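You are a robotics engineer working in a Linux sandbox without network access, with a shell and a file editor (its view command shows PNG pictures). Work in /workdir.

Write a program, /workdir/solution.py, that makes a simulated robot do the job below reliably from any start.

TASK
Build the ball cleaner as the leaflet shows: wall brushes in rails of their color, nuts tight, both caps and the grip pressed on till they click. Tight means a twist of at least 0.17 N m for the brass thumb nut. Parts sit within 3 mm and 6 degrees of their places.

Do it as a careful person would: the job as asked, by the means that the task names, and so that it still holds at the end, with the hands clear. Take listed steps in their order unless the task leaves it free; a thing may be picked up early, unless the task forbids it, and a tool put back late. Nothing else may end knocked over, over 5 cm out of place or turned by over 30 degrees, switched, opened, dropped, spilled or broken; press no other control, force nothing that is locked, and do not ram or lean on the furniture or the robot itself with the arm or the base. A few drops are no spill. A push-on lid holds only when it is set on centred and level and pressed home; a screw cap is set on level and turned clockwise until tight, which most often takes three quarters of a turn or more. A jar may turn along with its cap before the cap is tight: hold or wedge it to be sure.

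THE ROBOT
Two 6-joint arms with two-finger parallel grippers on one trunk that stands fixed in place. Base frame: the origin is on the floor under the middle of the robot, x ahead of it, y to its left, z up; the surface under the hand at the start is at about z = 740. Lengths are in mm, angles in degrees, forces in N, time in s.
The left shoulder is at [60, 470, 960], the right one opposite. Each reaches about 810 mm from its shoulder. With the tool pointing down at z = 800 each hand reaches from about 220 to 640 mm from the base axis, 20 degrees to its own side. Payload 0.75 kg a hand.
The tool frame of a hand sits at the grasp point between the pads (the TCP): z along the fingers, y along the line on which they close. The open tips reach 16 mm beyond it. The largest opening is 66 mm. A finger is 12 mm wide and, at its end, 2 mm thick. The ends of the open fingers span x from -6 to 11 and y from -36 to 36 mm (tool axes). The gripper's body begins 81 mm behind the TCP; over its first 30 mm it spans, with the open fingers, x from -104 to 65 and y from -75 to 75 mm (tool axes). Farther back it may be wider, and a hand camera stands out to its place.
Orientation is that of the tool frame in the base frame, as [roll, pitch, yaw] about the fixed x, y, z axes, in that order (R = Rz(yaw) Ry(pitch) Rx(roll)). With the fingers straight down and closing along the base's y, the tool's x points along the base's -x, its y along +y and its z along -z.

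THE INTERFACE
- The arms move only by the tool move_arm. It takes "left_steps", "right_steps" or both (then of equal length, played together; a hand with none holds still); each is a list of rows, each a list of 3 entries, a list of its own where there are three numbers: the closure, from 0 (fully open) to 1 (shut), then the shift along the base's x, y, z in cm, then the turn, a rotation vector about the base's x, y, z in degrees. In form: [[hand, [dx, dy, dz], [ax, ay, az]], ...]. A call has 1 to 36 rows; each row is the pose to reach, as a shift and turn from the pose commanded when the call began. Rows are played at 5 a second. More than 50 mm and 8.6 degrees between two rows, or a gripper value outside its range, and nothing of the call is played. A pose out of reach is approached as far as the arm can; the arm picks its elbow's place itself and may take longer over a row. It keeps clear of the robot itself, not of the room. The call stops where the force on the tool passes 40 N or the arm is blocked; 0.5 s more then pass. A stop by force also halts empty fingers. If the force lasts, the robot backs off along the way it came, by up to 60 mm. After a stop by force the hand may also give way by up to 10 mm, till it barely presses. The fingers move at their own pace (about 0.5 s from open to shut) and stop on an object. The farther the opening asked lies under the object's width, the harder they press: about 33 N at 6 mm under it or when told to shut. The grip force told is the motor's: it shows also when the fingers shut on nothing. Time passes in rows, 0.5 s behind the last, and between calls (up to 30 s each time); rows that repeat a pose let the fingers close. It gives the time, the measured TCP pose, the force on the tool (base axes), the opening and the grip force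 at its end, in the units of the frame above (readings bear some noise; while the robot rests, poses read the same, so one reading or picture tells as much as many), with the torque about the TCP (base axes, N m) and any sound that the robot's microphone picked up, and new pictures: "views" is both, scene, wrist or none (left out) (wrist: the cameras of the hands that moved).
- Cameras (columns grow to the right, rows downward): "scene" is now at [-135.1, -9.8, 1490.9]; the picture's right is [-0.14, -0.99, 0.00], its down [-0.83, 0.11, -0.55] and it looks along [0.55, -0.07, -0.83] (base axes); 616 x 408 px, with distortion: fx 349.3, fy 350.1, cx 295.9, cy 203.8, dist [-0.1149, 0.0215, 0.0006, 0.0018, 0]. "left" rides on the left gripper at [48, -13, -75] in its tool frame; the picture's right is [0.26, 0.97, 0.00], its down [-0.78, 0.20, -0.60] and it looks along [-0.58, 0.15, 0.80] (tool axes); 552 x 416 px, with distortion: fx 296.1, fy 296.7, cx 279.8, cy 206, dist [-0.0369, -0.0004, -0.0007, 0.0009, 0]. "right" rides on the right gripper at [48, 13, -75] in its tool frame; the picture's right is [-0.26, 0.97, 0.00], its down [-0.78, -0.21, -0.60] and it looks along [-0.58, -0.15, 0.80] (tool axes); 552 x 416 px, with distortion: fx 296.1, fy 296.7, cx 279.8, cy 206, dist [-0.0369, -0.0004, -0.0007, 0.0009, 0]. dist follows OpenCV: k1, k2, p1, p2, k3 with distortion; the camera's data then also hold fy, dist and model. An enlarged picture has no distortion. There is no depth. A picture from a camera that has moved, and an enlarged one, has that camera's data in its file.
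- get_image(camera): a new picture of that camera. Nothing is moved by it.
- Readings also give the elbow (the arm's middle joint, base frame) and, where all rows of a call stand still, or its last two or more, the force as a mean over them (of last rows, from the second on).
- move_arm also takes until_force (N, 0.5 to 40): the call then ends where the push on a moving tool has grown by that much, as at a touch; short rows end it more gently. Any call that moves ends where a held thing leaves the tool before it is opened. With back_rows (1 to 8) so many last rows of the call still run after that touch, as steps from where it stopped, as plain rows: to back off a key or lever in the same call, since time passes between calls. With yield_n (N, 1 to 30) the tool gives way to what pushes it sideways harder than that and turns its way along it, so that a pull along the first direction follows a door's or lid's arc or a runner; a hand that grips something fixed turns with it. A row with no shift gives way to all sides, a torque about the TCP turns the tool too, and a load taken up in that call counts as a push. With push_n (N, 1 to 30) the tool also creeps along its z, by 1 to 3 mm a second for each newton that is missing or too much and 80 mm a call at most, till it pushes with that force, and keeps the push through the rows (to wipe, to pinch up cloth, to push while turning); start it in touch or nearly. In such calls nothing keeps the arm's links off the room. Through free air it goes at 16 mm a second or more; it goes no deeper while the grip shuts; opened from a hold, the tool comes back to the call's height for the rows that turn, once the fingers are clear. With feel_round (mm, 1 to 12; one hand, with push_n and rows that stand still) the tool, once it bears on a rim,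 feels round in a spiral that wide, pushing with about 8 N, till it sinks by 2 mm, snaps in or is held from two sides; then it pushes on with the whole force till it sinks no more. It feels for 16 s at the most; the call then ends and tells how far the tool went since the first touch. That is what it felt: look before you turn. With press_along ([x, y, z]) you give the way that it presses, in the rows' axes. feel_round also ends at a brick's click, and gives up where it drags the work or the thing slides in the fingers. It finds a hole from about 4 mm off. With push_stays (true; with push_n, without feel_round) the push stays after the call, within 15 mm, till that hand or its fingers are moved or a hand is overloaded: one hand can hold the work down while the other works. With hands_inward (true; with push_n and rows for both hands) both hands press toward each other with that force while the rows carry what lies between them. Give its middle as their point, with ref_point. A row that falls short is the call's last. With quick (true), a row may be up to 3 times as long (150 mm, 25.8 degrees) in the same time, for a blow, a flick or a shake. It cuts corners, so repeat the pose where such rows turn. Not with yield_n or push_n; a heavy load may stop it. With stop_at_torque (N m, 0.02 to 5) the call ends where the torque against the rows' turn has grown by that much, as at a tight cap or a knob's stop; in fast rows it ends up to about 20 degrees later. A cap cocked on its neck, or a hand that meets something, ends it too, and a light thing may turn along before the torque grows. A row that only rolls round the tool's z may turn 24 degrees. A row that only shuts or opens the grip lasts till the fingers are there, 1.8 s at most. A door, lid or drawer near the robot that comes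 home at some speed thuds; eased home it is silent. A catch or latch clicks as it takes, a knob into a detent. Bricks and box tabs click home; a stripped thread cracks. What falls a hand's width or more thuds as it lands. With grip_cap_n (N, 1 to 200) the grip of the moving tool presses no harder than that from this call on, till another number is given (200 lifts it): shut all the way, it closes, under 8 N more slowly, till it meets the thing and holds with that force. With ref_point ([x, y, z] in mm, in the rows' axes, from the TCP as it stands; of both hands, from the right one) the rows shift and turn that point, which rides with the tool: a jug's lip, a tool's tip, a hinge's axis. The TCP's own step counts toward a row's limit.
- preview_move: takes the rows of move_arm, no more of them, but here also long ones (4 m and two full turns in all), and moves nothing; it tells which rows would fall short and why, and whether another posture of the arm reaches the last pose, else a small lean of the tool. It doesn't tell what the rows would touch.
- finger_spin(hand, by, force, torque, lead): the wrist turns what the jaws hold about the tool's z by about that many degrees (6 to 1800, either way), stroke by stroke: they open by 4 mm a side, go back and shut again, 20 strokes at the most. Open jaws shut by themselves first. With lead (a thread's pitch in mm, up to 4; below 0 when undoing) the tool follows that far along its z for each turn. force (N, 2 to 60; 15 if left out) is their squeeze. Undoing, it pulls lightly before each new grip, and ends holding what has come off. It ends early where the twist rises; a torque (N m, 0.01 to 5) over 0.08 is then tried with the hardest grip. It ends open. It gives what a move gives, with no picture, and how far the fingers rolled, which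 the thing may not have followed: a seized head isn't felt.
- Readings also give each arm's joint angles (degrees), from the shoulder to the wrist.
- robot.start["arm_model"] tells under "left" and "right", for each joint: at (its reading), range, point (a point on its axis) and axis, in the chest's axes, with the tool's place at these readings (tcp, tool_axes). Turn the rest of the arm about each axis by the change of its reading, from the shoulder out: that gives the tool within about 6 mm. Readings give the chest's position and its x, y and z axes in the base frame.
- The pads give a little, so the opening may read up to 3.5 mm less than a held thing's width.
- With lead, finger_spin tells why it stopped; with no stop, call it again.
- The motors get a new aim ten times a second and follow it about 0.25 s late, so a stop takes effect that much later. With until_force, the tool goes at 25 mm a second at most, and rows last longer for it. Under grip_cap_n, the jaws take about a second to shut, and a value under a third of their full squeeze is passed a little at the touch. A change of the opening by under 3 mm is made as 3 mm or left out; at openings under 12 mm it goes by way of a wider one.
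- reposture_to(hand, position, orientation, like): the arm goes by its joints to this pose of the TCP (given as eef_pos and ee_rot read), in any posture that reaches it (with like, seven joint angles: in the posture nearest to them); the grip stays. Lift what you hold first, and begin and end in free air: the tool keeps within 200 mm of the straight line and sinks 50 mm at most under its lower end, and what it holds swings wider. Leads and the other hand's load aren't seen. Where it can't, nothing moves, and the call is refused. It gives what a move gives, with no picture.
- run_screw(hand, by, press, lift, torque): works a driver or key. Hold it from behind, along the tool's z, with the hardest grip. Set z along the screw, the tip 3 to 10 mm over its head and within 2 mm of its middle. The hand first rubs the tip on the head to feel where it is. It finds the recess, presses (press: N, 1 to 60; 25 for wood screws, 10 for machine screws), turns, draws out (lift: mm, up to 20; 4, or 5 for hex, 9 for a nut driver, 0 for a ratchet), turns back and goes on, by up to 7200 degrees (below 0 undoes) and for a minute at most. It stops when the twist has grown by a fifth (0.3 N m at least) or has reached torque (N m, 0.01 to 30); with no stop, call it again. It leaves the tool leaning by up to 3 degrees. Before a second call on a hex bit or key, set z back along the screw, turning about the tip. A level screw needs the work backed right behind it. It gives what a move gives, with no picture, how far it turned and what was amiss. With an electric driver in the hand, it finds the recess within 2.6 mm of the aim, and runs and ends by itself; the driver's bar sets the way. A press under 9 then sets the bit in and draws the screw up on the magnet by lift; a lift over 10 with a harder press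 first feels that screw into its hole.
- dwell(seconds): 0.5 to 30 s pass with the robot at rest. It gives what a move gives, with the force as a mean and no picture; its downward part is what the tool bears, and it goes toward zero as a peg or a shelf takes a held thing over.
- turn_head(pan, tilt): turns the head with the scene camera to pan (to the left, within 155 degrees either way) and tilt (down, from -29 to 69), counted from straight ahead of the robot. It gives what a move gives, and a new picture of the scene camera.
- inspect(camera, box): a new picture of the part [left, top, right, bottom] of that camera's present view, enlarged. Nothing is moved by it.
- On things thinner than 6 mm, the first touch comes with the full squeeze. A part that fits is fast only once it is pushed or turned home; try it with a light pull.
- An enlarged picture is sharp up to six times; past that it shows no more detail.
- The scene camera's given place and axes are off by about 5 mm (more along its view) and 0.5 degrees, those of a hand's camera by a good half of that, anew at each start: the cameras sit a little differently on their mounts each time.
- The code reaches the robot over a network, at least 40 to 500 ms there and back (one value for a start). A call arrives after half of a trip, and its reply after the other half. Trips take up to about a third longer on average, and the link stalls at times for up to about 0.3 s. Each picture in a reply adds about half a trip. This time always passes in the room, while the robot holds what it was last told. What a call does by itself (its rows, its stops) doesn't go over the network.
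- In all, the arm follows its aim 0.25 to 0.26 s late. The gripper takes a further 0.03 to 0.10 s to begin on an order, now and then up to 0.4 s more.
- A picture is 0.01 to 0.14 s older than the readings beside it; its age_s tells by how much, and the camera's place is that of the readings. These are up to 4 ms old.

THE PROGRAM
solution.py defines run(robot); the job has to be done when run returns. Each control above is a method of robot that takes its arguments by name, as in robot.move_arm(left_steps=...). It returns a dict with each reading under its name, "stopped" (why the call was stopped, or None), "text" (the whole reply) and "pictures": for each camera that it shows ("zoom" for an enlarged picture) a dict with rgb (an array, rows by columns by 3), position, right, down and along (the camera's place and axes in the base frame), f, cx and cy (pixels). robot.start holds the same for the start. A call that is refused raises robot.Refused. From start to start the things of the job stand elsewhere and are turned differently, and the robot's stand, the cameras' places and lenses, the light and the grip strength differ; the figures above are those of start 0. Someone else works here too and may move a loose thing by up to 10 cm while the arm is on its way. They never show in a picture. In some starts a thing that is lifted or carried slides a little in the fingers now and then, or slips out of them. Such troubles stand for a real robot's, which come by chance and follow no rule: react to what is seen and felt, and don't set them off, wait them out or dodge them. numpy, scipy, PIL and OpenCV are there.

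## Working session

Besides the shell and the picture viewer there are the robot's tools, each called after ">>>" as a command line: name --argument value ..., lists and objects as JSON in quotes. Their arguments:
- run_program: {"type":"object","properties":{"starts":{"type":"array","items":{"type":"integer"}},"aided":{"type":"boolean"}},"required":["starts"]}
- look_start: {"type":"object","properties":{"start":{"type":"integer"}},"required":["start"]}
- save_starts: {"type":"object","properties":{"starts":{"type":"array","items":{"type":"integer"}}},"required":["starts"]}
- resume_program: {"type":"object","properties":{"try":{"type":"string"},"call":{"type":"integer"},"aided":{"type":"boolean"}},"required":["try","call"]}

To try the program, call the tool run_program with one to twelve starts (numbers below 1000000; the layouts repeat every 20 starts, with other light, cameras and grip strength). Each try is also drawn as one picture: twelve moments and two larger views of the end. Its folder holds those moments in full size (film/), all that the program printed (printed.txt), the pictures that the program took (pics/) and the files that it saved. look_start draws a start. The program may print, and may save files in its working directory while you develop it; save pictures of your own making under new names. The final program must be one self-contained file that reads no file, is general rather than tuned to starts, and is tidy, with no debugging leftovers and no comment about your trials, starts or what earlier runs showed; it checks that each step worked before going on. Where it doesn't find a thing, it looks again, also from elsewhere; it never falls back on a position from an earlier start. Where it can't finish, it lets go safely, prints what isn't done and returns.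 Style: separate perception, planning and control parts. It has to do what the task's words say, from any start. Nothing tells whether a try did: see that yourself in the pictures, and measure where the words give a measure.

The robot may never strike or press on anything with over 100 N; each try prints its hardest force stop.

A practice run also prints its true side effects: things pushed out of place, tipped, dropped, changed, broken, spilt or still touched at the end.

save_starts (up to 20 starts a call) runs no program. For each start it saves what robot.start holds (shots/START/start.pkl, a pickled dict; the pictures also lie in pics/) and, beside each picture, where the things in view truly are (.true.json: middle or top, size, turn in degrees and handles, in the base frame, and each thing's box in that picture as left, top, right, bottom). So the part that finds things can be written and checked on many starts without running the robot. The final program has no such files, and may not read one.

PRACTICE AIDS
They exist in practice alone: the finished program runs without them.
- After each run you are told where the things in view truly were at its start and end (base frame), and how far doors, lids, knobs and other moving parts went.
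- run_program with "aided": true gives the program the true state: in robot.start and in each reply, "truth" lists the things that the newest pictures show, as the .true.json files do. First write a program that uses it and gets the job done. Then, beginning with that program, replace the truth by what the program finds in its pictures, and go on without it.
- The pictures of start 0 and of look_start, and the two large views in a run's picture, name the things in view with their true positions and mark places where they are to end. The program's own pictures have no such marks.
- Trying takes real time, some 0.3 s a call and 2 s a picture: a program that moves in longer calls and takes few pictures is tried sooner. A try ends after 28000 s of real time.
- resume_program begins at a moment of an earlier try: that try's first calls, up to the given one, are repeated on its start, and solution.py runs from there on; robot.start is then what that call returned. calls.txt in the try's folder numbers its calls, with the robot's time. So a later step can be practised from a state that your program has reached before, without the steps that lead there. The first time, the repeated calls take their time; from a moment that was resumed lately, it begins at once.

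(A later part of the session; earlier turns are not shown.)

```bash
cd /workdir && cat src/d_belief.py src/e_scene.py
```

```text
# =============================================================================
# Perception: what is believed about all poses, with their errors
# =============================================================================


class Belief:
    """One Kalman filter over the errors of the arms, the cameras and the things."""

    def __init__(self):
        self.cov = np.zeros((0, 0))
        self.owners = []

    def add(self, owner, cov):
        slot = slice(len(self.cov), len(self.cov) + len(cov))
        self.cov = block_diag(self.cov, cov)
        self.owners.append(owner)
        return slot

    def redefine(self, slot, rows, cov=0):
        """Makes some errors a mix of the present ones, plus new noise."""
        change = np.eye(len(self.cov))
        change[slot] = rows
        self.cov = change @ self.cov @ change.T
        self.cov[slot, slot] += cov

    def learn(self, rows, before, shift, after):
        """Takes in that a mix of errors with covariance `before` is `shift`, with covariance `after`."""
        gain = self.cov @ rows.T @ np.linalg.inv(before)
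        self.cov -= gain @ (before - after) @ gain.T
        self.cov = (self.cov + self.cov.T) / 2
        change = gain @ shift
        for owner in self.owners:
            owner.correct(change[owner.slot])


class Frame:
    """A frame that rides on another one; the belief holds the error of its pose there."""

    def __init__(self, belief, parent, local, cov):
        self.belief, self.parent, self.local = belief, parent, local
        self.slot = belief.add(self, cov)

    @property
    def pose(self):
        return self.parent.pose @ self.local if self.parent else self.local

    def rows(self):
        """How the belief's errors move this frame, in its own axes."""
        rows = np.zeros((6, len(self.belief.cov)))
        rows[:, self.slot] = np.eye(6)
        return rows + adjoint(inverse(self.local)) @ self.parent.rows() if self.parent else rows

    def correct(self, change):
        self.local = self.local @ twist_pose(change)

    def seen_from(self, other):
        """Its pose in another frame, and how the belief's errors change that."""
        local = inverse(other.pose) @ self.pose
        return local, self.rows() - adjoint(inverse(local)) @ other.rows()

    def ride_on(self, parent):
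        self.local, rows = self.seen_from(parent)
        self.parent = parent
        self.belief.redefine(self.slot, rows)

    def shift(self, offset):
        """Moves the frame by an offset in its own axes, and its errors with it."""
        self.local = self.local @ offset
        self.belief.redefine(self.slot, adjoint(inverse(offset)) @ np.eye(len(self.belief.cov))[self.slot])

    def put(self, parent, local, cov):
        """Forgets what was known of it."""
        self.parent, self.local = parent, local
        self.belief.redefine(self.slot, 0, cov)

    def loosen(self, cov):
        self.belief.cov[self.slot, self.slot] += cov

    def constrain(self, mixes, shifts, sigmas):
        """Takes in that some mixes of its own twist have the given values, within `sigmas`."""
        rows = np.zeros((len(mixes), len(self.belief.cov)))
        rows[:, self.slot] = mixes
        before = rows @ self.belief.cov @ rows.T + spread(*sigmas)
        self.belief.learn(rows, before, np.asarray(shifts, float), 0 * before)


class Thing(Frame):
    """A part, a board or the tub; it has no parent as long as it is not found.

    `doubt` is the covariance of how it may shift unnoticed, `grasp` tells how it was last held,
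    `fast` whether it is screwed or pressed on, and `misses` where a hand has looked for it in vain.
    """

    def __init__(self, belief, name):
        super().__init__(belief, None, np.eye(4), np.eye(6))
        self.name = name
        self.period, self.share, self.model = KINDS[name]
        self.size = self.model.size
        self.doubt, self.grasp, self.fast, self.misses = None, None, False, []

    @property
    def root(self):
        """The lowest thing of the stack that it stands in."""
        return self.parent.root if isinstance(self.parent, Thing) else self

    @property
    def corners(self):
        return apply(self.pose, np.where(CUBE > 0, self.model.high, self.model.low))

    @property
    def top(self):
        return apply(self.pose, self.model.hull)[:, 2].max()

    def lose(self):
        """Takes it to be missing; its pose then tells where it was last."""
        self.put(None, self.pose, np.eye(6))

    def miss(self):
        """Notes that a hand did not find it where it was believed to be."""
        if not self.fast:
            self.misses.append(self.pose)
            self.lose()

    def rides_on(self, frame):
        return self.parent is frame or isinstance(self.parent, Thing) and self.parent.rides_on(frame)


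class Chain:
    """The kinematics of one arm, as the robot gives them."""

    JOINTS = [0, 1, 3, 4, 5, 6]

    def __init__(self, model, chest):
        self.rest, self.limits = (np.array(model[key])[self.JOINTS] for key in ("at", "range"))
        self.points = apply(chest, np.array(model["point"])[self.JOINTS])
        self.axes = np.array(model["axis"])[self.JOINTS] @ chest[:3, :3].T
        self.axes /= np.linalg.norm(self.axes, axis=1, keepdims=True)
        tool_axes = Rotation.from_matrix(np.transpose(model["tool_axes"])).as_matrix()
        self.tool = chest @ pose(model["tcp"], tool_axes)

    def links(self, joints):
        """The tool's pose, and a point on each joint's axis with its direction."""
        moved, points, axes = np.eye(4), [], []
        for point, axis, angle in zip(self.points, self.axes, joints - self.rest):
            points.append(apply(moved, point))
            axes.append(moved[:3, :3] @ axis)
            rotation = turn(axis * angle)
            moved = moved @ pose(point - rotation @ point, rotation)
        return moved @ self.tool, np.array(points), np.array(axes)

    def forward(self, joints):
        """The tool's pose, and its twist in its own axes for a degree of each joint."""
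        tool, points, axes = self.links(joints)
        shifts = np.radians(np.cross(axes, tool[:3, 3] - points))
        return tool, np.hstack([shifts @ tool[:3, :3], axes @ tool[:3, :3]]).T

    def levers(self, joints):
        """The lever with which the hand's weight turns each joint."""
        tool, points, axes = self.links(joints)
        return -np.cross(axes, apply(tool, (0, 0, -110)) - points)[:, 2]

    def guess(self, goal):
        """An elbow-up posture from which to solve for a pose."""
        def bearing(tool):
            away = apply(tool, (0, 0, -200)) - self.points[0]
            return np.degrees(np.arctan2(away[1], away[0]))

        swing = self.rest[0] + wrap(bearing(goal) - bearing(self.tool)) * self.axes[0, 2]
        joints = np.array([swing, 35, 90, 0, 55, 0])
        tool, motion = self.forward(joints)
        joints[5] = yaw_of(inverse(tool) @ goal) * motion[5, 5]
        return joints

    def solve(self, goal, joints):
        """Joint angles near `joints` that give this pose, or None."""
        joints, worth = np.array(joints, float), np.array([1, 1, 1, 3, 3, 3.0])
        for _ in range(40):
            tool, motion = self.forward(joints)
            miss, motion = worth * pose_twist(inverse(tool) @ goal), worth[:, None] * motion
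            if np.abs(miss).max() < 0.01:
                return joints
            step = np.linalg.solve(motion.T @ motion + 0.01 * np.eye(6), motion.T @ miss)
            joints += step * min(1, 25 / np.abs(step).max())
            joints[2] = max(joints[2], self.limits[2, 0])
        return None


class Linkage:
    """Where an arm's wrist truly is: its joint readings with errors that are learnt from pictures.

    Each joint has a fixed offset, a sag under its load, and a rest that drifts as the arm moves.
    """

    OFFSET = np.array([1.5, 1.5, 1.5, 2.5, 2.5, 2.5])
    SAG = np.array([0.01, 1.0, 1.0, 1.5, 1.5, 0.01])
    DRIFT = np.array([0.15, 0.15, 0.2, 0.35, 0.35, 0.35])

    def __init__(self, belief, chain, joints):
        self.belief, self.chain, self.joints = belief, chain, joints
        self.errors = np.zeros((3, 6))
        self.slot = belief.add(self, spread(*self.OFFSET, *self.SAG, *self.DRIFT))
        self._pose = None

    def shares(self, joints):
        """How much of each kind of error each joint shows in this posture."""
        return np.array([np.ones(6), self.chain.levers(joints) / (400, 400, 300, 100, 100, 100), np.ones(6)])

    def true_joints(self, joints):
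        return joints + (self.errors * self.shares(joints)).sum(0)

    @property
    def pose(self):
        if self._pose is None:
            self._pose = self.chain.links(self.true_joints(self.joints))[0]
        return self._pose

    def rows(self):
        motion = self.chain.forward(self.true_joints(self.joints))[1]
        rows = np.zeros((6, len(self.belief.cov)))
        rows[:, self.slot] = np.hstack([motion * share for share in self.shares(self.joints)])
        return rows

    def correct(self, change):
        self.errors += change.reshape(3, 6)
        self._pose = None

    def read(self, joints):
        kept = np.exp(-np.linalg.norm(joints - self.joints) / 60)
        drift = slice(self.slot.stop - 6, self.slot.stop)
        self.belief.redefine(drift, kept * np.eye(len(self.belief.cov))[drift],
                             (1 - kept ** 2) * spread(*self.DRIFT))
        self.errors[2] *= kept
        self.joints, self._pose = joints, None

    def solve(self, goal, guess):
        """The readings at which the wrist truly has this pose, or None."""
        true = self.chain.solve(goal, self.true_joints(guess))
        if true is None:
            return None
        joints = true
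        for _ in range(2):
            joints = joints + true - self.true_joints(joints)
        return joints


# =============================================================================
# Perception: finding and following the things in pictures
# =============================================================================

Shot = namedtuple("Shot", "picture camera")
Area = namedtuple("Area", "middle half")
# How a thing lies on its patch of ground, and how far it may be off that.
Stance = namedtuple("Stance", "rest slack fallen")
Sighting = namedtuple("Sighting", "score ground stance shot")
TABLE_HEIGHT = 740.0
TABLE = Area((500, 0), (250, 560))
TILES = [Area((x, y), (148, 210)) for x in (292, 578) for y in (0, 390, -390)]
FINGERS_SHARE, ENOUGH_POINTS = 0.6, 25
# About this much of a board is hidden by the parts on it.
COVERED_SHARE = 0.15
# Each further survey is made with another pan and tilt of the head, and asks a lower score of a sighting.
SURVEYS = [(0, 46, 0.98), (14, 54, 0.92), (-14, 54, 0.88), (0, 38, 0.84)]
BASES = ("board", "tub")
BEARERS = (*BASES, "floor brush", "lid")
FALLEN_SLACK, ASLANT_SLACK = spread(0, 0, 1.5, 4, 4, 0), spread(3, 3, 14, 7, 7, 2)
# The heights and tilts at which a wide part may lie on other things.
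ASLANT = [(15, 0), (92, 0), (25, 14), (92, 14), (40, 27), (58, 40)]


def standing(shift, yaw):
    """Covariance of a thing that stands flat."""
    return spread(shift, shift, 0.15, 0.08, 0.08, yaw)


def laid_out(thing):
    """The stance in which a thing stands in the kit."""
    height = ON_PEGS.get(thing.name, 0)
    return Stance(upright(z=height), spread(0, 0, 4, 0.3, 0.3, 0) * bool(height), False)


def all_stances(thing):
    """The stances in which a thing may be found after a fall; a wide one may lie aslant on other things."""
    stances = [laid_out(thing)] + [Stance(rest, FALLEN_SLACK, True) for rest in rests(thing.name)]
    return stances + [Stance(pose(height * UP, turn((0, tilt, 0))), ASLANT_SLACK, True)
                      for height, tilt in ASLANT if thing.name in ON_PEGS]


def alike(first, second, distance, any_yaw=False):
    """Tells whether two poses are within a distance, and turned about the same way."""
    change = np.linalg.norm(first - second, axis=0)
    return change[3] < distance and change[2 * any_yaw:3].max() < 0.43


def grid(area, step):
    """Spots that cover an area."""
    axes = [np.arange(centre - reach, centre + reach + step / 2, step) for centre, reach in zip(*area)]
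    return np.array(np.meshgrid(*axes)).reshape(2, -1).T


def on_table(area, step):
    return np.insert(grid(area, step), 2, TABLE_HEIGHT, axis=1)


def table_colour(shot):
    """The colour of the bare table in a picture, beside which all others are judged; it may lie past pure white."""
    spots = apply(inverse(shot.camera.pose), on_table(TABLE, 12))
    samples = shot.picture.smooth[shot.picture.indices(spots[shot.picture.shows(spots)])]
    blueness = samples[:, 2] / samples.sum(1)
    pale = samples.sum(1) > 0.8 * np.median(samples.sum(1))
    white = np.median(samples[pale & (blueness >= np.percentile(blueness[pale], 65))], axis=0)
    return np.where(white > 253, 265, white)


class Scene:
    """The things on the table and the three cameras that see them."""

    def __init__(self, body, belief):
        self.body, self.belief = body, belief
        self.table = Frame(belief, None, upright(z=TABLE_HEIGHT), spread(0.01, 0.01, 2, 0.01, 0.01, 0.01))
        self.neck = Frame(belief, None, np.eye(4), np.eye(6))
        self.head = Frame(belief, self.neck, np.eye(4), spread(5, 5, 8, 0.5, 0.5, 0.5))
        self.kit = [Thing(belief, name) for name in KIT]
        self.tub = self.kit[KIT.index("tub")]
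        self.overview, self.white, self.good_score = None, None, None

    @property
    def things(self):
        return [thing for thing in self.kit if thing.root.parent]

    @property
    def missing(self):
        return [thing for thing in self.kit if not thing.parent]

    def named(self, name):
        return [thing for thing in self.things if thing.name == name]

    def turning_with(self, thing):
        """What rides on the rotor, the topmost first, if a thing is the rotor or one of those."""
        riders = [rider for rider in self.things for rotor in self.named("rotor") if rider.rides_on(rotor)]
        return sorted(riders, key=lambda rider: -rider.top) if thing.name == "rotor" or thing in riders else []

    def turn_head(self, pan, tilt):
        self.overview = Picture(self.body.call("turn_head", pan=pan, tilt=tilt)["pictures"]["scene"])
        self.neck.put(None, self.overview.read, spread(1, 1, 1, 0.15, 0.15, 0.15))
        self.white = table_colour(Shot(self.overview, self.head))

    def hand_shot(self, arm):
        reply = self.body.call("get_image", camera=arm.side)
        return Shot(Picture(reply["pictures"][arm.side]), arm.camera)

    def zoom(self, points, margin=15):
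        """An enlarged scene picture that shows some points."""
        spots = apply(inverse(self.head.pose), points)
        pixels, size = self.overview.project(spots), self.overview.size
        half = np.ptp(pixels, axis=0) / 2 + margin * self.overview.focal / spots[:, 2].mean()
        half = size / 2 * np.clip(np.max(2 * half / size), 1 / 7, 1)
        middle = np.clip((pixels.min(0) + pixels.max(0)) / 2, half, size - half)
        box = np.r_[middle - half, middle + half].round().astype(int).tolist()
        return Shot(Picture(self.body.call("inspect", camera="scene", box=box)["pictures"]["zoom"]), self.head)

    def blockers(self, shot, seen=()):
        """All that can hide the things `seen`, in the camera's frame."""
        lumps = [(thing.model, thing.pose) for thing in self.things if thing not in seen and thing.name != "board"]
        for arm in self.body.arms:
            lumps += [(lump, arm.tool.pose @ at) for lump, at in fingers(arm.width)]
            lumps += [] if shot.camera is arm.camera else arm.lumps()
        to_camera = inverse(shot.camera.pose)
        return [(lump, to_camera @ at) for lump, at in lumps + [(TRUNK, np.eye(4))]]

    def match(self, shot, frame, members, blockers, least, doubt=None):
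        """Fits models that ride on a frame to a picture; learns from a fit with the `least` share and returns it.

        Where the frame fits clearly better once `doubt` is allowed for, it is taken to have shifted.
        """
        prior, rows = frame.seen_from(shot.camera)
        points = np.vstack([apply(at, model.points) for model, at in members])
        sight = np.r_[(points.min(0) + points.max(0)) / 2 - inverse(prior)[:3, 3], 0, 0, 0]
        sight *= 0.001 + 0.15 / np.linalg.norm(np.ptp(points, axis=0))
        cov = rows @ self.belief.cov @ rows.T + spread(0.1, 0.1, 0.1, 0.1, 0.1, 0.1) + np.outer(sight, sight)
        found = fit(shot.picture, members, prior, cov, blockers)
        if doubt is not None and found.share < 0.8 and found.count >= ENOUGH_POINTS:
            shifted = fit(shot.picture, members, prior, cov + doubt, blockers)
            better = found.share + max(0.08, 8 / found.count)
            if shifted.share > max(better, least + 0.04) and shifted.count >= ENOUGH_POINTS:
                frame.loosen(doubt)
                found, cov = shifted, cov + doubt
        if found.share >= least:
            self.belief.learn(rows, cov, pose_twist(inverse(prior) @ found.pose), found.cov)
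        return found

    def measure(self, shot, thing, doubt=None):
        """Measures a thing, and the tub or a board with what stands firmly on it.

        Tells whether it is there, or None if it is hidden.
        """
        group = [thing] + [other for other in self.things
                           if other.parent is thing and thing.parent is self.table and other.name != "rotor"]
        members = [(member.model, inverse(thing.pose) @ member.pose) for member in group]
        found = self.match(shot, thing, members, self.blockers(shot, group), thing.share,
                           thing.doubt if doubt is None else doubt)
        return True if found.share >= thing.share else False if found.count >= ENOUGH_POINTS else None

    def calibrate(self, arm, picture):
        """Finds how a hand's camera sits, from its view of its own fingers."""
        found = self.match(Shot(picture, arm.camera), arm.tool, fingers(arm.width), (), FINGERS_SHARE)
        return found.share >= FINGERS_SHARE

    def realign(self, shot, thing):
        """Tells apart the turns at which a thing looks nearly the same; returns by how much it was mistaken."""
        turns, detail = LOOKALIKES[thing.name]
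        placed, blockers = thing.seen_from(shot.camera)[0], self.blockers(shot, [thing])
        cov = spread(0.5, 0.5, 0.5, 0.3, 0.3, 1.5)
        best = max(turns, key=lambda yaw: fit(shot.picture, [(detail, np.eye(4))], placed @ upright(yaw=yaw), cov,
                                              blockers + [(thing.model, placed @ upright(yaw=yaw))]).share)
        thing.shift(upright(yaw=best))
        return best

    @property
    def bearers(self):
        """The things on which a fallen part may come to lie."""
        return [thing for thing in self.things if thing.name in BEARERS and tilt_of(thing.pose) < 10]

    def support(self, spots, bearers):
        """The height of the table and of each of some things over each spot."""
        heights = [np.full(len(spots), self.table.pose[2, 3])]
        for bearer in bearers:
            local = apply(inverse(bearer.pose), np.insert(spots, 2, bearer.pose[2, 3], axis=1))
            heights.append(bearer.pose[2, 3] + bearer.model.top(local[:, :2]))
        return np.array(heights)

    def explained(self, shot, thing, placed):
        """Tells whether the robot or known things show where a thing would, at a pose in the camera's frame."""
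        points = apply(placed, thing.model.surface(inverse(placed)[:3, 3], 60)[0])
        met = np.any([lump.hides(apply(inverse(at), points), inverse(at)[:3, 3])
                      for lump, at in self.blockers(shot, self.things)], axis=0)
        for other in self.things:
            if (other.name == "board") == (thing.name == "board"):
                local = inverse(other.pose) @ shot.camera.pose
                ends = points * (1.005 if other.name in BEARERS else 2)
                met |= other.model.trace(np.tile(local[:3, 3], (len(points), 1)), apply(local, ends)).any(1)
        return met.mean() > 0.6

    def seeds(self, shot, white, thing, area, stance):
        """Yields the likely poses of the ground under a thing in some stance, with their covariance."""
        to_camera, step = inverse(shot.camera.pose), max(3.0, thing.size / 45)
        spots = grid(area, step)
        anywhere = stance.fallen and thing.name not in ON_PEGS
        bearers = [] if thing.name in BASES else self.bearers if anywhere else self.named("board")
        spots = apply(to_camera, np.c_[spots, self.support(spots, bearers).max(0)])
        spots = spots[shot.picture.shows(spots)]
        period = thing.period if abs(stance.rest[2, 2]) > 0.999 else 360
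        yaw_step = max(6.0, np.degrees(3 * step / thing.size))
        turns = [to_camera[:3, :3] @ turn((0, 0, yaw)) for yaw in np.arange(0, period or 1, yaw_step)]
        cov = stance.slack + spread(step, step, 0.3, 0.3, 0.3, 0.6 * yaw_step if period else 0.01)
        tried = []
        for ground in sweep(shot.picture, white, thing.model, stance.rest, turns, spots, step) if len(spots) else ():
            if not any(alike(ground, other, thing.size / 4) for other in tried) \
                    and not self.explained(shot, thing, ground @ stance.rest):
                tried.append(ground)
                yield ground, cov

    def judge(self, shot, white, thing, stance, ground, cov):
        """Fits a thing to a picture from a guess, and scores how well its edges and colours show."""
        blockers = self.blockers(shot, [other for other in self.things if not stance.fallen])
        for _ in range(2):
            found = fit(shot.picture, [(thing.model, stance.rest)], ground, cov, blockers)
            ground = found.pose
        inside, beside = colour_fit(shot.picture, white, thing.model, ground @ stance.rest)
        if thing.name in MIRRORING:
            inside = max(inside, min(0.85, 2 * inside))
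        elif thing.name == "board":
            inside += COVERED_SHARE
        placed = shot.camera.pose @ ground
        score = found.share + 0.6 * inside - 0.5 * beside + 0.2 * (thing.name in BASES) \
            - 0.1 * sum(alike(placed @ stance.rest, miss, 6, not thing.period) for miss in thing.misses)
        plain = inside > 0.5 and found.share > thing.share and found.count >= ENOUGH_POINTS \
            and shot.picture.shows(apply(ground @ stance.rest, thing.model.hull)).mean() > 0.85 \
            and not self.explained(shot, thing, ground @ stance.rest)
        return Sighting(score if plain else score - 1, placed, stance, shot)

    def sightings(self, shot, thing, area, stances):
        """The poses in an area at which a picture seems to show a thing, the best first."""
        white = self.white if shot.camera is self.head else table_colour(shot)
        found = [self.judge(shot, white, thing, stance, *seed)
                 for stance in stances for seed in islice(self.seeds(shot, white, thing, area, stance), 5)]
        return sorted(found, key=lambda sighting: -sighting.score)

    def accept(self, thing, sightings):
        """Takes a thing to lie at the best of some sightings if that is good; tells whether it is."""
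        score, placed, stance, shot = max(sightings, key=lambda sighting: sighting.score, default=[0] * 4)
        if score < self.good_score:
            return False
        boards = [] if thing.name in BASES else self.named("board")
        index = self.support(placed[None, :2, 3], boards).argmax()
        parent = ([self.table] + boards)[index]
        local = inverse(parent.pose) @ placed
        if not stance.fallen:
            local = upright(*local[:2, 3], parent.model.high[2] if index else 0, yaw_of(local) if thing.period else 0)
        yaw = 4 if thing.period or stance.fallen else 0.01
        thing.put(parent, local @ stance.rest, carried(inverse(stance.rest), standing(12, yaw) + stance.slack))
        thing.doubt = carried(inverse(stance.rest), standing(4, yaw))
        self.measure(shot, thing)
        if stance.fallen and thing.name in ON_PEGS:
            self.realign(shot, thing)
            self.measure(shot, thing, spread(2, 2, 4, 2, 2, 2))
            self.keep_above(thing, boards)
        return True

    def keep_above(self, thing, boards):
        """Takes in that a thing has not sunk into the table or a board."""
        points = apply(thing.pose, thing.model.hull)
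        sunk = np.percentile(self.support(points[:, :2], boards).max(0) - points[:, 2], 90)
        if sunk > 0:
            thing.constrain([np.r_[thing.pose[2, :3], 0, 0, 0]], [sunk], [0.1])

    def comb(self, views, things):
        """Looks for things that stand as they are laid out, in some shots with the area to search in each."""
        in_vain = set()
        for thing in things:
            if thing.name in in_vain or not self.accept(thing, [
                    found for shot, area in views for found in self.sightings(shot, thing, area, [laid_out(thing)])]):
                in_vain.add(thing.name)

    def hunt(self, thing, shot, area, hints):
        """Looks for a thing that may have fallen, in an area and at some poses; tells whether it is found.

        What the head sees is checked in close-ups.
        """
        stances = all_stances(thing)
        found = self.sightings(shot, thing, area, stances)
        if shot.camera is self.head:
            reach, spots = 0.6 * thing.size * CUBE, []
            for sighting in found:
                if all(np.linalg.norm(sighting.ground[:3, 3] - spot) > 25 for spot in spots):
                    spots.append(sighting.ground[:3, 3])
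            found = [close for spot in spots[:3]
                     for close in self.sightings(self.zoom(spot + reach), thing, Area(spot[:2], (15, 15)), stances)]
            stance = Stance(np.eye(4), spread(1.5, 1.5, 5, 3, 3, 3), True)
            found += [self.judge(self.zoom(apply(hint, reach)), self.white, thing, stance,
                                 inverse(self.head.pose) @ hint, stance.slack) for hint in hints]
        return self.accept(thing, found)

    def review(self, base):
        """Takes a close look at the tub or a board, and at what is on it; what is gone is then missing."""
        shot = self.zoom(np.vstack([base.corners, base.corners + 50 * UP]), 5)
        if self.measure(shot, base) is False:
            shot = self.zoom(base.corners, 110)
            if not self.measure(shot, base, standing(45, 12)):
                base.lose()
        for thing in self.things:
            if thing.parent is base and base is not self.tub and self.measure(shot, thing) is False:
                thing.lose()
        return shot

    def survey(self, pan, tilt, good_score):
        """Checks from the head where the things are, and looks over the boards for those that are missing."""
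        self.turn_head(pan, tilt)
        self.good_score = good_score
        self.comb([(Shot(self.overview, self.head), TABLE)], [base for base in self.missing if base.name in BASES])
        for tub in self.named("tub"):
            shot = self.review(tub)
            if tub.parent and not any(thing.rides_on(tub) for thing in self.things):
                self.realign(shot, tub)
        views = [(self.review(board), Area(board.pose[:2, 3], np.ptp(board.corners, axis=0)[:2] / 2))
                 for board in self.named("board")]
        self.comb(views, [thing for thing in self.missing if thing.grasp is None])
```

```bash
cd /workdir && cat src/ea_plan.py
```

```text
# =============================================================================
# Planning: where each part goes, and how it is held on the way
# =============================================================================


class Halt(Exception):
    """Something cannot be done; the text says what."""


class Mishap(Halt):
    """Something did not go as expected, and is worth another try."""


class Grasp:
    """How a part is held: the fingers close along the y of a frame on it, and lean about that.

    `flat` faces also fix its turn in the fingers. Dear grasps open less, to get into tight places.
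    """

    def __init__(self, frame, lean, width, flat, cost):
        self.width, self.flat, self.cost = width, flat, cost
        self.frame, self.tool = frame, frame @ hand_pose((0, 0, 0), 0, lean)
        self.opening = min(OPEN, width + (18 if cost < 7.5 else 11)) if width else 0


class Place(namedtuple("Place", "base seat entry leave rest")):
    """A seat on a base; a part meets it at the height `entry`, is brought down to `leave` and stays at `rest`."""

    @property
    def pose(self):
        return self.base.pose @ self.seat

    def offset_of(self, part):
        """How far a part is from the seat, along the axes of the base."""
        return (inverse(self.base.pose) @ part.pose - self.seat)[:3, 3]

    def tool_for(self, part, height, aside=(0, 0)):
        """The tool's pose that holds a part at a height over the seat."""
        return self.base.pose @ pose((*aside, height)) @ self.seat @ inverse(part.local)


TURNS = [upright(yaw=yaw) for yaw in range(0, 360, 20)]
USUAL_LEANS = (0, 10, 18, 26, 34, 42)
# A part that lies on its side or on its head is taken and turned up with any lean.
ANY_LEANS = range(-180, 180, 10)
SIDE_LEANS = (-90, -63, -50, -40, -25, 50, 63, 90)


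def grasps(spots, width, flat=False, leans=USUAL_LEANS, best=0):
    """Grasps at spots that are given as (spot, yaw, cost)."""
    return [Grasp(upright(*spot, yaw), lean, width, flat, cost + abs(lean - best) / 10)
            for spot, yaw, cost in spots for lean in leans]


def all_round(height, cost=0):
    return [((0, 0, height), yaw, cost) for yaw in range(0, 360, 20)]


def end_grasps(spot, length, step):
    """Grasps across the length of a part that lies on its side."""
    return [Grasp(upright(*spot, yaw) @ pose(rotation=turn((side, 0, 0))), 0, length, True, 16)
            for yaw in range(10, 370, step) for side in (-90, 90)]


def round_grasps(height, width, fallen_height, length):
    """Grasps on a round part: the usual ones, and dearer ones for when it has fallen over."""
    return grasps(all_round(height), width) + grasps(all_round(fallen_height, 4), width, leans=ANY_LEANS) \
        + end_grasps((0, 0, length / 2), length, 20)


BRUSH_GRASPS = grasps([((-1, 0, 55), 0, 0), ((1, 0, 55), 180, 3)], 40, True, (-20, -10, *USUAL_LEANS), 18) \
    + grasps([((-3.5, 0, z), yaw, 6) for z in (54, 6) for yaw in (0, 180)], 40, True, ANY_LEANS[4:-3]) \
    + end_grasps((-3.5, 0, 30), 60, 10)
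# The ring is taken by its band: best next to an ear, which the hand's camera then sees, and deep in the fingers.
RING_GRASPS = grasps([((*polar(75, ear + side * 20), height), ear + side * 110, 0.8 * height)
                      for ear in EARS for side in (-1, 1) for height in (0, 2.5, 4.5, 6)], 9, True) \
    + grasps([((*polar(75, angle), 2), angle + side, 6) for angle in range(-180, 180, 10) for side in (-90, 90)
              if np.abs(angle - EARS).min() > 15], 9, True, (-30, -15, 0, 15, 30, 42))
GRASPS = {
    "floor brush": grasps(all_round(20), 23),
    "red wall brush": BRUSH_GRASPS,
    "blue wall brush": BRUSH_GRASPS,
    "rotor": grasps(all_round(60), 12) + grasps(all_round(55, 4), 12, leans=SIDE_LEANS),
    "seal ring": RING_GRASPS,
    "lid": grasps([((*PORT, 13), yaw, cost) for yaw, cost in ((30, 0), (-30, 0), (0, 1), (150, 2), (-150, 2))], 49),
    "nut": round_grasps(11, 25, 10, 17),
    "port cap": round_grasps(9, 58, 5, 13),
    "bushing": round_grasps(15, 30, 11, 19),
    "crank": grasps([((0, -16, 9), -90, 0), ((0, -16, 9), 90, 3)], 22.5, True)
    + grasps([((*CRANK_PIN, 25), yaw, 6) for yaw in (0, 180)], 8, leans=ANY_LEANS[4:-3]),
    "shaft cap": round_grasps(9, 20.6, 7, 15.5),
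    "grip": round_grasps(22, 21.6, 22, 40),
}
# The wrist turns a nut about the tool's own axis.
SPIN_HEIGHT = 11.5
SPINS = grasps([((*polar(-PINCH[0], yaw), SPIN_HEIGHT), yaw, 0) for yaw in range(0, 360, 20)], 25, leans=(0,))
TUB_BY_WALL = grasps([((-74.5, 0, 68), yaw, cost) for yaw, cost in ((-90, 0), (90, 0.5))], 9, True, (15, 26, 34))
TUB_BY_POST = grasps([((0, 0, 44), yaw, 0) for yaw in (-90, 90)], 8, leans=(0, 10, 18))
TUB_BY_PORT = grasps([((*PORT, RIM + 18), yaw, 0) for yaw in range(0, 360, 30)], 49)
TUB_BY_CAP = grasps([((*PORT, RIM + 23), yaw, 0) for yaw in range(0, 360, 30)], 58)


def pokes(part):
    """Ways to set shut fingertips on the top of a part."""
    return grasps(all_round(part.model.high[2] + TIP), 0, leans=(0, 10))


def swivels(grip):
    """Grasps in which the grip can tip along with the crank that it stands on."""
    return grasps([((0, 0, 22), side + off - yaw_of(grip.local), abs(off) / 5)
                   for side in (-90, 90) for off in (0, -20, 20)], 21.6, leans=(0, 10))


# A step sets a part on the first free seat of its base, and leaves it "loose", "pressed" or "screwed".
Step = namedtuple("Step", "part base seats entry leave finish")
LEAFLET = [
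    Step("floor brush", "tub", [upright(z=FLOOR)], POST_TOP - FLOOR, 0, "loose"),
    *[Step(f"{colour} wall brush", "tub", [upright(*polar(62.75, angle), FLOOR, angle)
                                           for angle in RAILS if RAILS[angle] == colour], RAIL_TOP - FLOOR, 25, "loose")
      for colour in ("red", "blue", "red", "blue")],
    Step("rotor", "tub", [upright(z=40)], POST_TOP - 40, 0, "loose"),
    Step("seal ring", "tub", [upright(z=RIM)], STUD_TOP - RIM, 9, "loose"),
    Step("lid", "tub", [upright(z=RIM + 5)], STUD_TOP - RIM - 5, 1, "loose"),
    *[Step("nut", "tub", [upright(*at, RIM + 10) for at in STUDS], STUD_TOP - RIM - 10, 7, "screwed")] * 3,
    Step("port cap", "lid", [upright(*PORT, 9)], 8, 1, "pressed"),
    Step("bushing", "lid", [upright(z=-1.5)], 46.5, 0, "loose"),
    Step("crank", "rotor", [upright(z=69)], 18.5, 0, "loose"),
    Step("grip", "crank", [upright(*CRANK_PIN, CRANK_TOP)], 25, 7, "pressed"),
    Step("shaft cap", "rotor", [upright(z=81)], 6.5, 2.5, "pressed"),
]
# Here both hands reach all of the tub from straight above.
WORKPLACE = upright(292, -35, 0, 6)
FAR = 80
BARE_TABLE = Area((385, 0), (100, 360))
SETBACK = 8
# A held part is first looked at this far over the entry of its seat.
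HOVER = 32


def handy(tool):
    """Tells whether a hand points downward, with its fingers about level with each other and its body over the table."""
    return tool[2, 2] < -0.42 and abs(tool[2, 1]) < 0.35 and apply(tool, PALM_CORNERS)[:, 2].min() > TABLE_HEIGHT - 6


def style(thing, arm, grasp):
    """What matters of a hold: with a round thing, not the side from which it is taken."""
    return arm, grasp if thing.period else (grasp.width, *grasp.tool[2].round(2))


class Planner:
    """Chooses the arm, the grasp and the seat, within reach and clear of all things."""

    def __init__(self, arms, scene):
        self.arms, self.scene = arms, scene

    def clear(self, tool, opening, but):
        """Tells whether the hand at a pose is free of the trunk, the table and all things but one."""
        lumps = [(lump, tool @ at) for lump, at in fingers(opening)] + [(lump, tool) for lump in PALM]
        corners = np.vstack([apply(at, lump.vertices) for lump, at in lumps])
        bearers = [bearer for bearer in self.scene.bearers if bearer.name in ("board", "lid") and bearer is not but]
        if TRUNK.meets(corners, 20) or np.any(corners[:, 2] < self.scene.support(corners[:, :2], bearers).max(0) - 2.5):
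            return False
        points = np.vstack([np.zeros((0, 3))] + [apply(thing.pose, thing.model.points) for thing in self.scene.things
                                                 if thing is not but and thing.name != "board"])
        points = points[np.linalg.norm(points - tool[:3, 3], axis=1) < 180]
        return not any(lump.meets(apply(inverse(at), points), 1.5) for lump, at in lumps)

    def reaches(self, arm, tool):
        """Tells whether an arm reaches a pose with its wrist neither straight nor rolled to its end."""
        joints = arm.posture(tool) if arm.stretch(tool) < arm.REACH - 6 and arm.bend(tool) > 15 else None
        return joints is not None and abs(joints[5]) < 165 and abs(joints[3]) < 100 and joints[4] > 10

    def workable(self, arm, tool, rise, opening, but):
        """Tells whether an arm can come straight down to a pose from some height."""
        return self.reaches(arm, lifted(tool, rise)) and self.reaches(arm, tool) and self.clear(tool, opening, but)

    def awkwardness(self, arm, tool):
        """A cost for turning the wrist far, for holding it straight, for reaching far and for earlier setbacks."""
        away = tool[:3, 3] - arm.shoulder
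        twist = wrap(yaw_of(tool @ DOWN) - np.degrees(np.arctan2(away[1], away[0])))
        return (twist / 130) ** 2 + (22 / (arm.bend(tool) + 1)) ** 2 + (arm.stretch(tool) / 600) ** 4 \
            + SETBACK * sum(alike(tool, setback, 50) for setback in arm.setbacks)

    def holds(self, thing, where, choices):
        """Yields the workable styles of some grasps on a thing at a pose as (cost, arm, grasp), best first."""
        ranked = [(grasp.cost + self.awkwardness(arm, where @ grasp.tool), arm, grasp)
                  for grasp in choices if handy(where @ grasp.tool) for arm in self.arms]
        found = set()
        for cost, arm, grasp in sorted(ranked, key=lambda entry: entry[0]):
            if style(thing, arm, grasp) not in found \
                    and self.workable(arm, where @ grasp.tool, 50, grasp.opening, thing):
                found.add(style(thing, arm, grasp))
                yield cost, arm, grasp

    def hold(self, thing, choices):
        """The best arm and grasp for a thing where it stands."""
        for _, arm, grasp in self.holds(thing, thing.pose, choices):
            return arm, grasp
        raise Mishap(f"no hand can reach the {thing.name}")

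    def handles(self, distance):
        """The grasps by which the tub, with what is on it by now, is drawn over a distance."""
        riders = [thing.name for thing in self.scene.things if thing.rides_on(self.scene.tub)]
        if "lid" in riders:
            return TUB_BY_CAP if "port cap" in riders else TUB_BY_PORT
        return TUB_BY_WALL if riders or distance > FAR else TUB_BY_POST

    def delivery(self, arm, part, grasp, places, limit=np.inf):
        """The cost and the first of some places that suits a part that is held in some way, or None."""
        turned = [(rank, place._replace(seat=place.seat @ spin))
                  for rank, place in enumerate(places) for spin in TURNS[:1 if part.period else None]]
        ranked = [(3 * rank + self.awkwardness(arm, place.pose @ grasp.tool), place)
                  for rank, place in turned if handy(place.pose @ grasp.tool)]
        for cost, place in sorted(ranked, key=lambda entry: entry[0]):
            tool = lifted(place.pose @ grasp.tool, place.leave)
            if cost < limit and self.workable(arm, tool, place.entry + HOVER - place.leave, grasp.width + 8, part):
                return cost, place
        return None

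    def direct(self, part, places):
        """The best arm and grasp to take a part to one of some places, or None."""
        best, least = None, np.inf
        for cost, arm, grasp in self.holds(part, part.pose, GRASPS[part.name]):
            if cost >= least:
                break
            found = self.delivery(arm, part, grasp, places, least - cost)
            if found:
                best, least = (arm, grasp), cost + found[0]
        return best

    def seats(self, part, step):
        """The places of a step that no other part has taken."""
        bases = self.scene.named(step.base)
        if not bases:
            raise Mishap(f"the {step.base} is not in sight")
        rest = 0 if step.finish == "loose" else step.leave
        places = [Place(bases[0], seat, step.entry, step.leave, rest) for seat in step.seats]
        return [place for place in places if not any(
            twin is not part and twin.parent is place.base and np.linalg.norm(place.offset_of(twin)[:2]) < 15
            for twin in self.scene.named(part.name))]

    def sitting_poses(self, part, step):
        """The poses that a part may have once it is set on one of its seats."""
        return [lifted(place.pose, height) for place in (self.seats(part, step) if self.scene.named(step.base) else ())
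                for height in {0, place.leave}]

    def stops(self, part, poses):
        """Places all over the bare table with room for a hand and for a part in one of some poses."""
        spots = grid(BARE_TABLE, 40)
        size = np.abs(np.r_[part.model.low[:2], part.model.high[:2]]).max()
        for thing in self.scene.things:
            if thing is not part:
                local = apply(inverse(thing.pose), np.insert(spots, 2, thing.pose[2, 3], axis=1))
                outside = np.maximum(np.maximum(thing.model.low - local, local - thing.model.high), 0)
                spots = spots[np.linalg.norm(outside, axis=1) > size + (20 if thing.name == "board" else 45)]
        apart = []
        for spot in sorted(spots, key=lambda spot: abs(spot[1] - WORKPLACE[1, 3])):
            if all(np.linalg.norm(spot - other) > 75 for other in apart):
                apart.append(spot)
        return [Place(self.scene.table, upright(*spot, 0, yaw) @ rest, 0, 0, 0) for rest in poses
                for spot in apart for yaw in range(0, 360, 45 if part.period or abs(rest[2, 2]) < 0.999 else 360)]

    def stages(self, part, places):
        """Yields the stops from which a part gets on to some places: in one move, then in two, and so on."""
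        stops, choices = self.stops(part, rests(part.name)), GRASPS[part.name]
        styles = {style(part, arm, grasp): (arm, grasp) for arm in self.arms for grasp in choices}
        while places:
            onward = {key for key, (arm, grasp) in styles.items() if self.delivery(arm, part, grasp, places)}
            useful = [grasp for grasp in choices if any(style(part, arm, grasp) in onward for arm in self.arms)]
            places, farther = [], []
            for stop in stops:
                if any(style(part, *hold[1:]) in onward for hold in self.holds(part, stop.pose, useful)):
                    places.append(stop)
                    yield stop
                else:
                    farther.append(stop)
            stops, styles = farther, {key: hold for key, hold in styles.items() if key not in onward}

    def detour(self, part, holds, places):
        """One of some arms and grasps, and a stop on the way to some places; with no places, any stop will do.

        A wall brush that gets nowhere from its back is stood on end, from where it tips onto its bristles.
        """
        on_end = self.stops(part, [np.eye(4)])
        stops = chain(self.stages(part, places), on_end, self.stages(part, on_end)) if places \
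            else self.stops(part, rests(part.name))
        for stop in stops if holds else ():
            for arm, grasp in holds:
                found = self.delivery(arm, part, grasp, [stop], SETBACK)
                if found:
                    return arm, grasp, found[1]
        raise Mishap(f"no hand can bring the {part.name} to its place")

    def pick(self, part, step):
        """The arm and the grasp that take a part to its seat, or else to a stop on the way there."""
        places = self.seats(part, step)
        return self.direct(part, places) or self.detour(
            part, [hold[1:] for hold in self.holds(part, part.pose, GRASPS[part.name])], places)[:2]

    def place(self, arm, part, places):
        """Where to bring a held part: to one of some places if its grasp will do, else to a stop."""
        found = self.delivery(arm, part, part.grasp, places)
        return found[1] if found else self.detour(part, [(arm, part.grasp)], places)[2]

    def seat_of(self, part, step):
        """The place of a step in which a part sits, or is as deep as it goes before it is made fast, or None."""
        for place in self.seats(part, step) if part.parent else ():
            off = inverse(place.pose) @ part.pose
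            if np.linalg.norm(off[:2, 3]) < 2.7 and -4 < off[2, 3] < place.rest + (4.7 if place.rest else 2.7) \
                    and tilt_of(off) < 12 and (not part.period or abs(yaw_of(off)) < 5.5):
                return place
        return None

    def crank_error(self, crank):
        """By how much the crank points off its way in the leaflet."""
        return abs(yaw_of(inverse(self.scene.tub.pose) @ crank.pose))

    def lookouts(self, spots):
        """Yields for each of some spots an arm, the pose from which its camera looks down on it, and the spot."""
        for spot in spots:
            arm = max(self.arms, key=lambda arm: arm.sign * spot[1])
            away = spot - arm.shoulder[:2]
            goals = [hand_pose((*spot, TABLE_HEIGHT), np.degrees(np.arctan2(away[1], away[0])), lean)
                     @ pose((25, 0, -190)) for lean in (0, 15, 30)]
            for goal in [goal for goal in goals if self.workable(arm, goal, 0, OPEN, None)][:1]:
                yield arm, goal, spot
```

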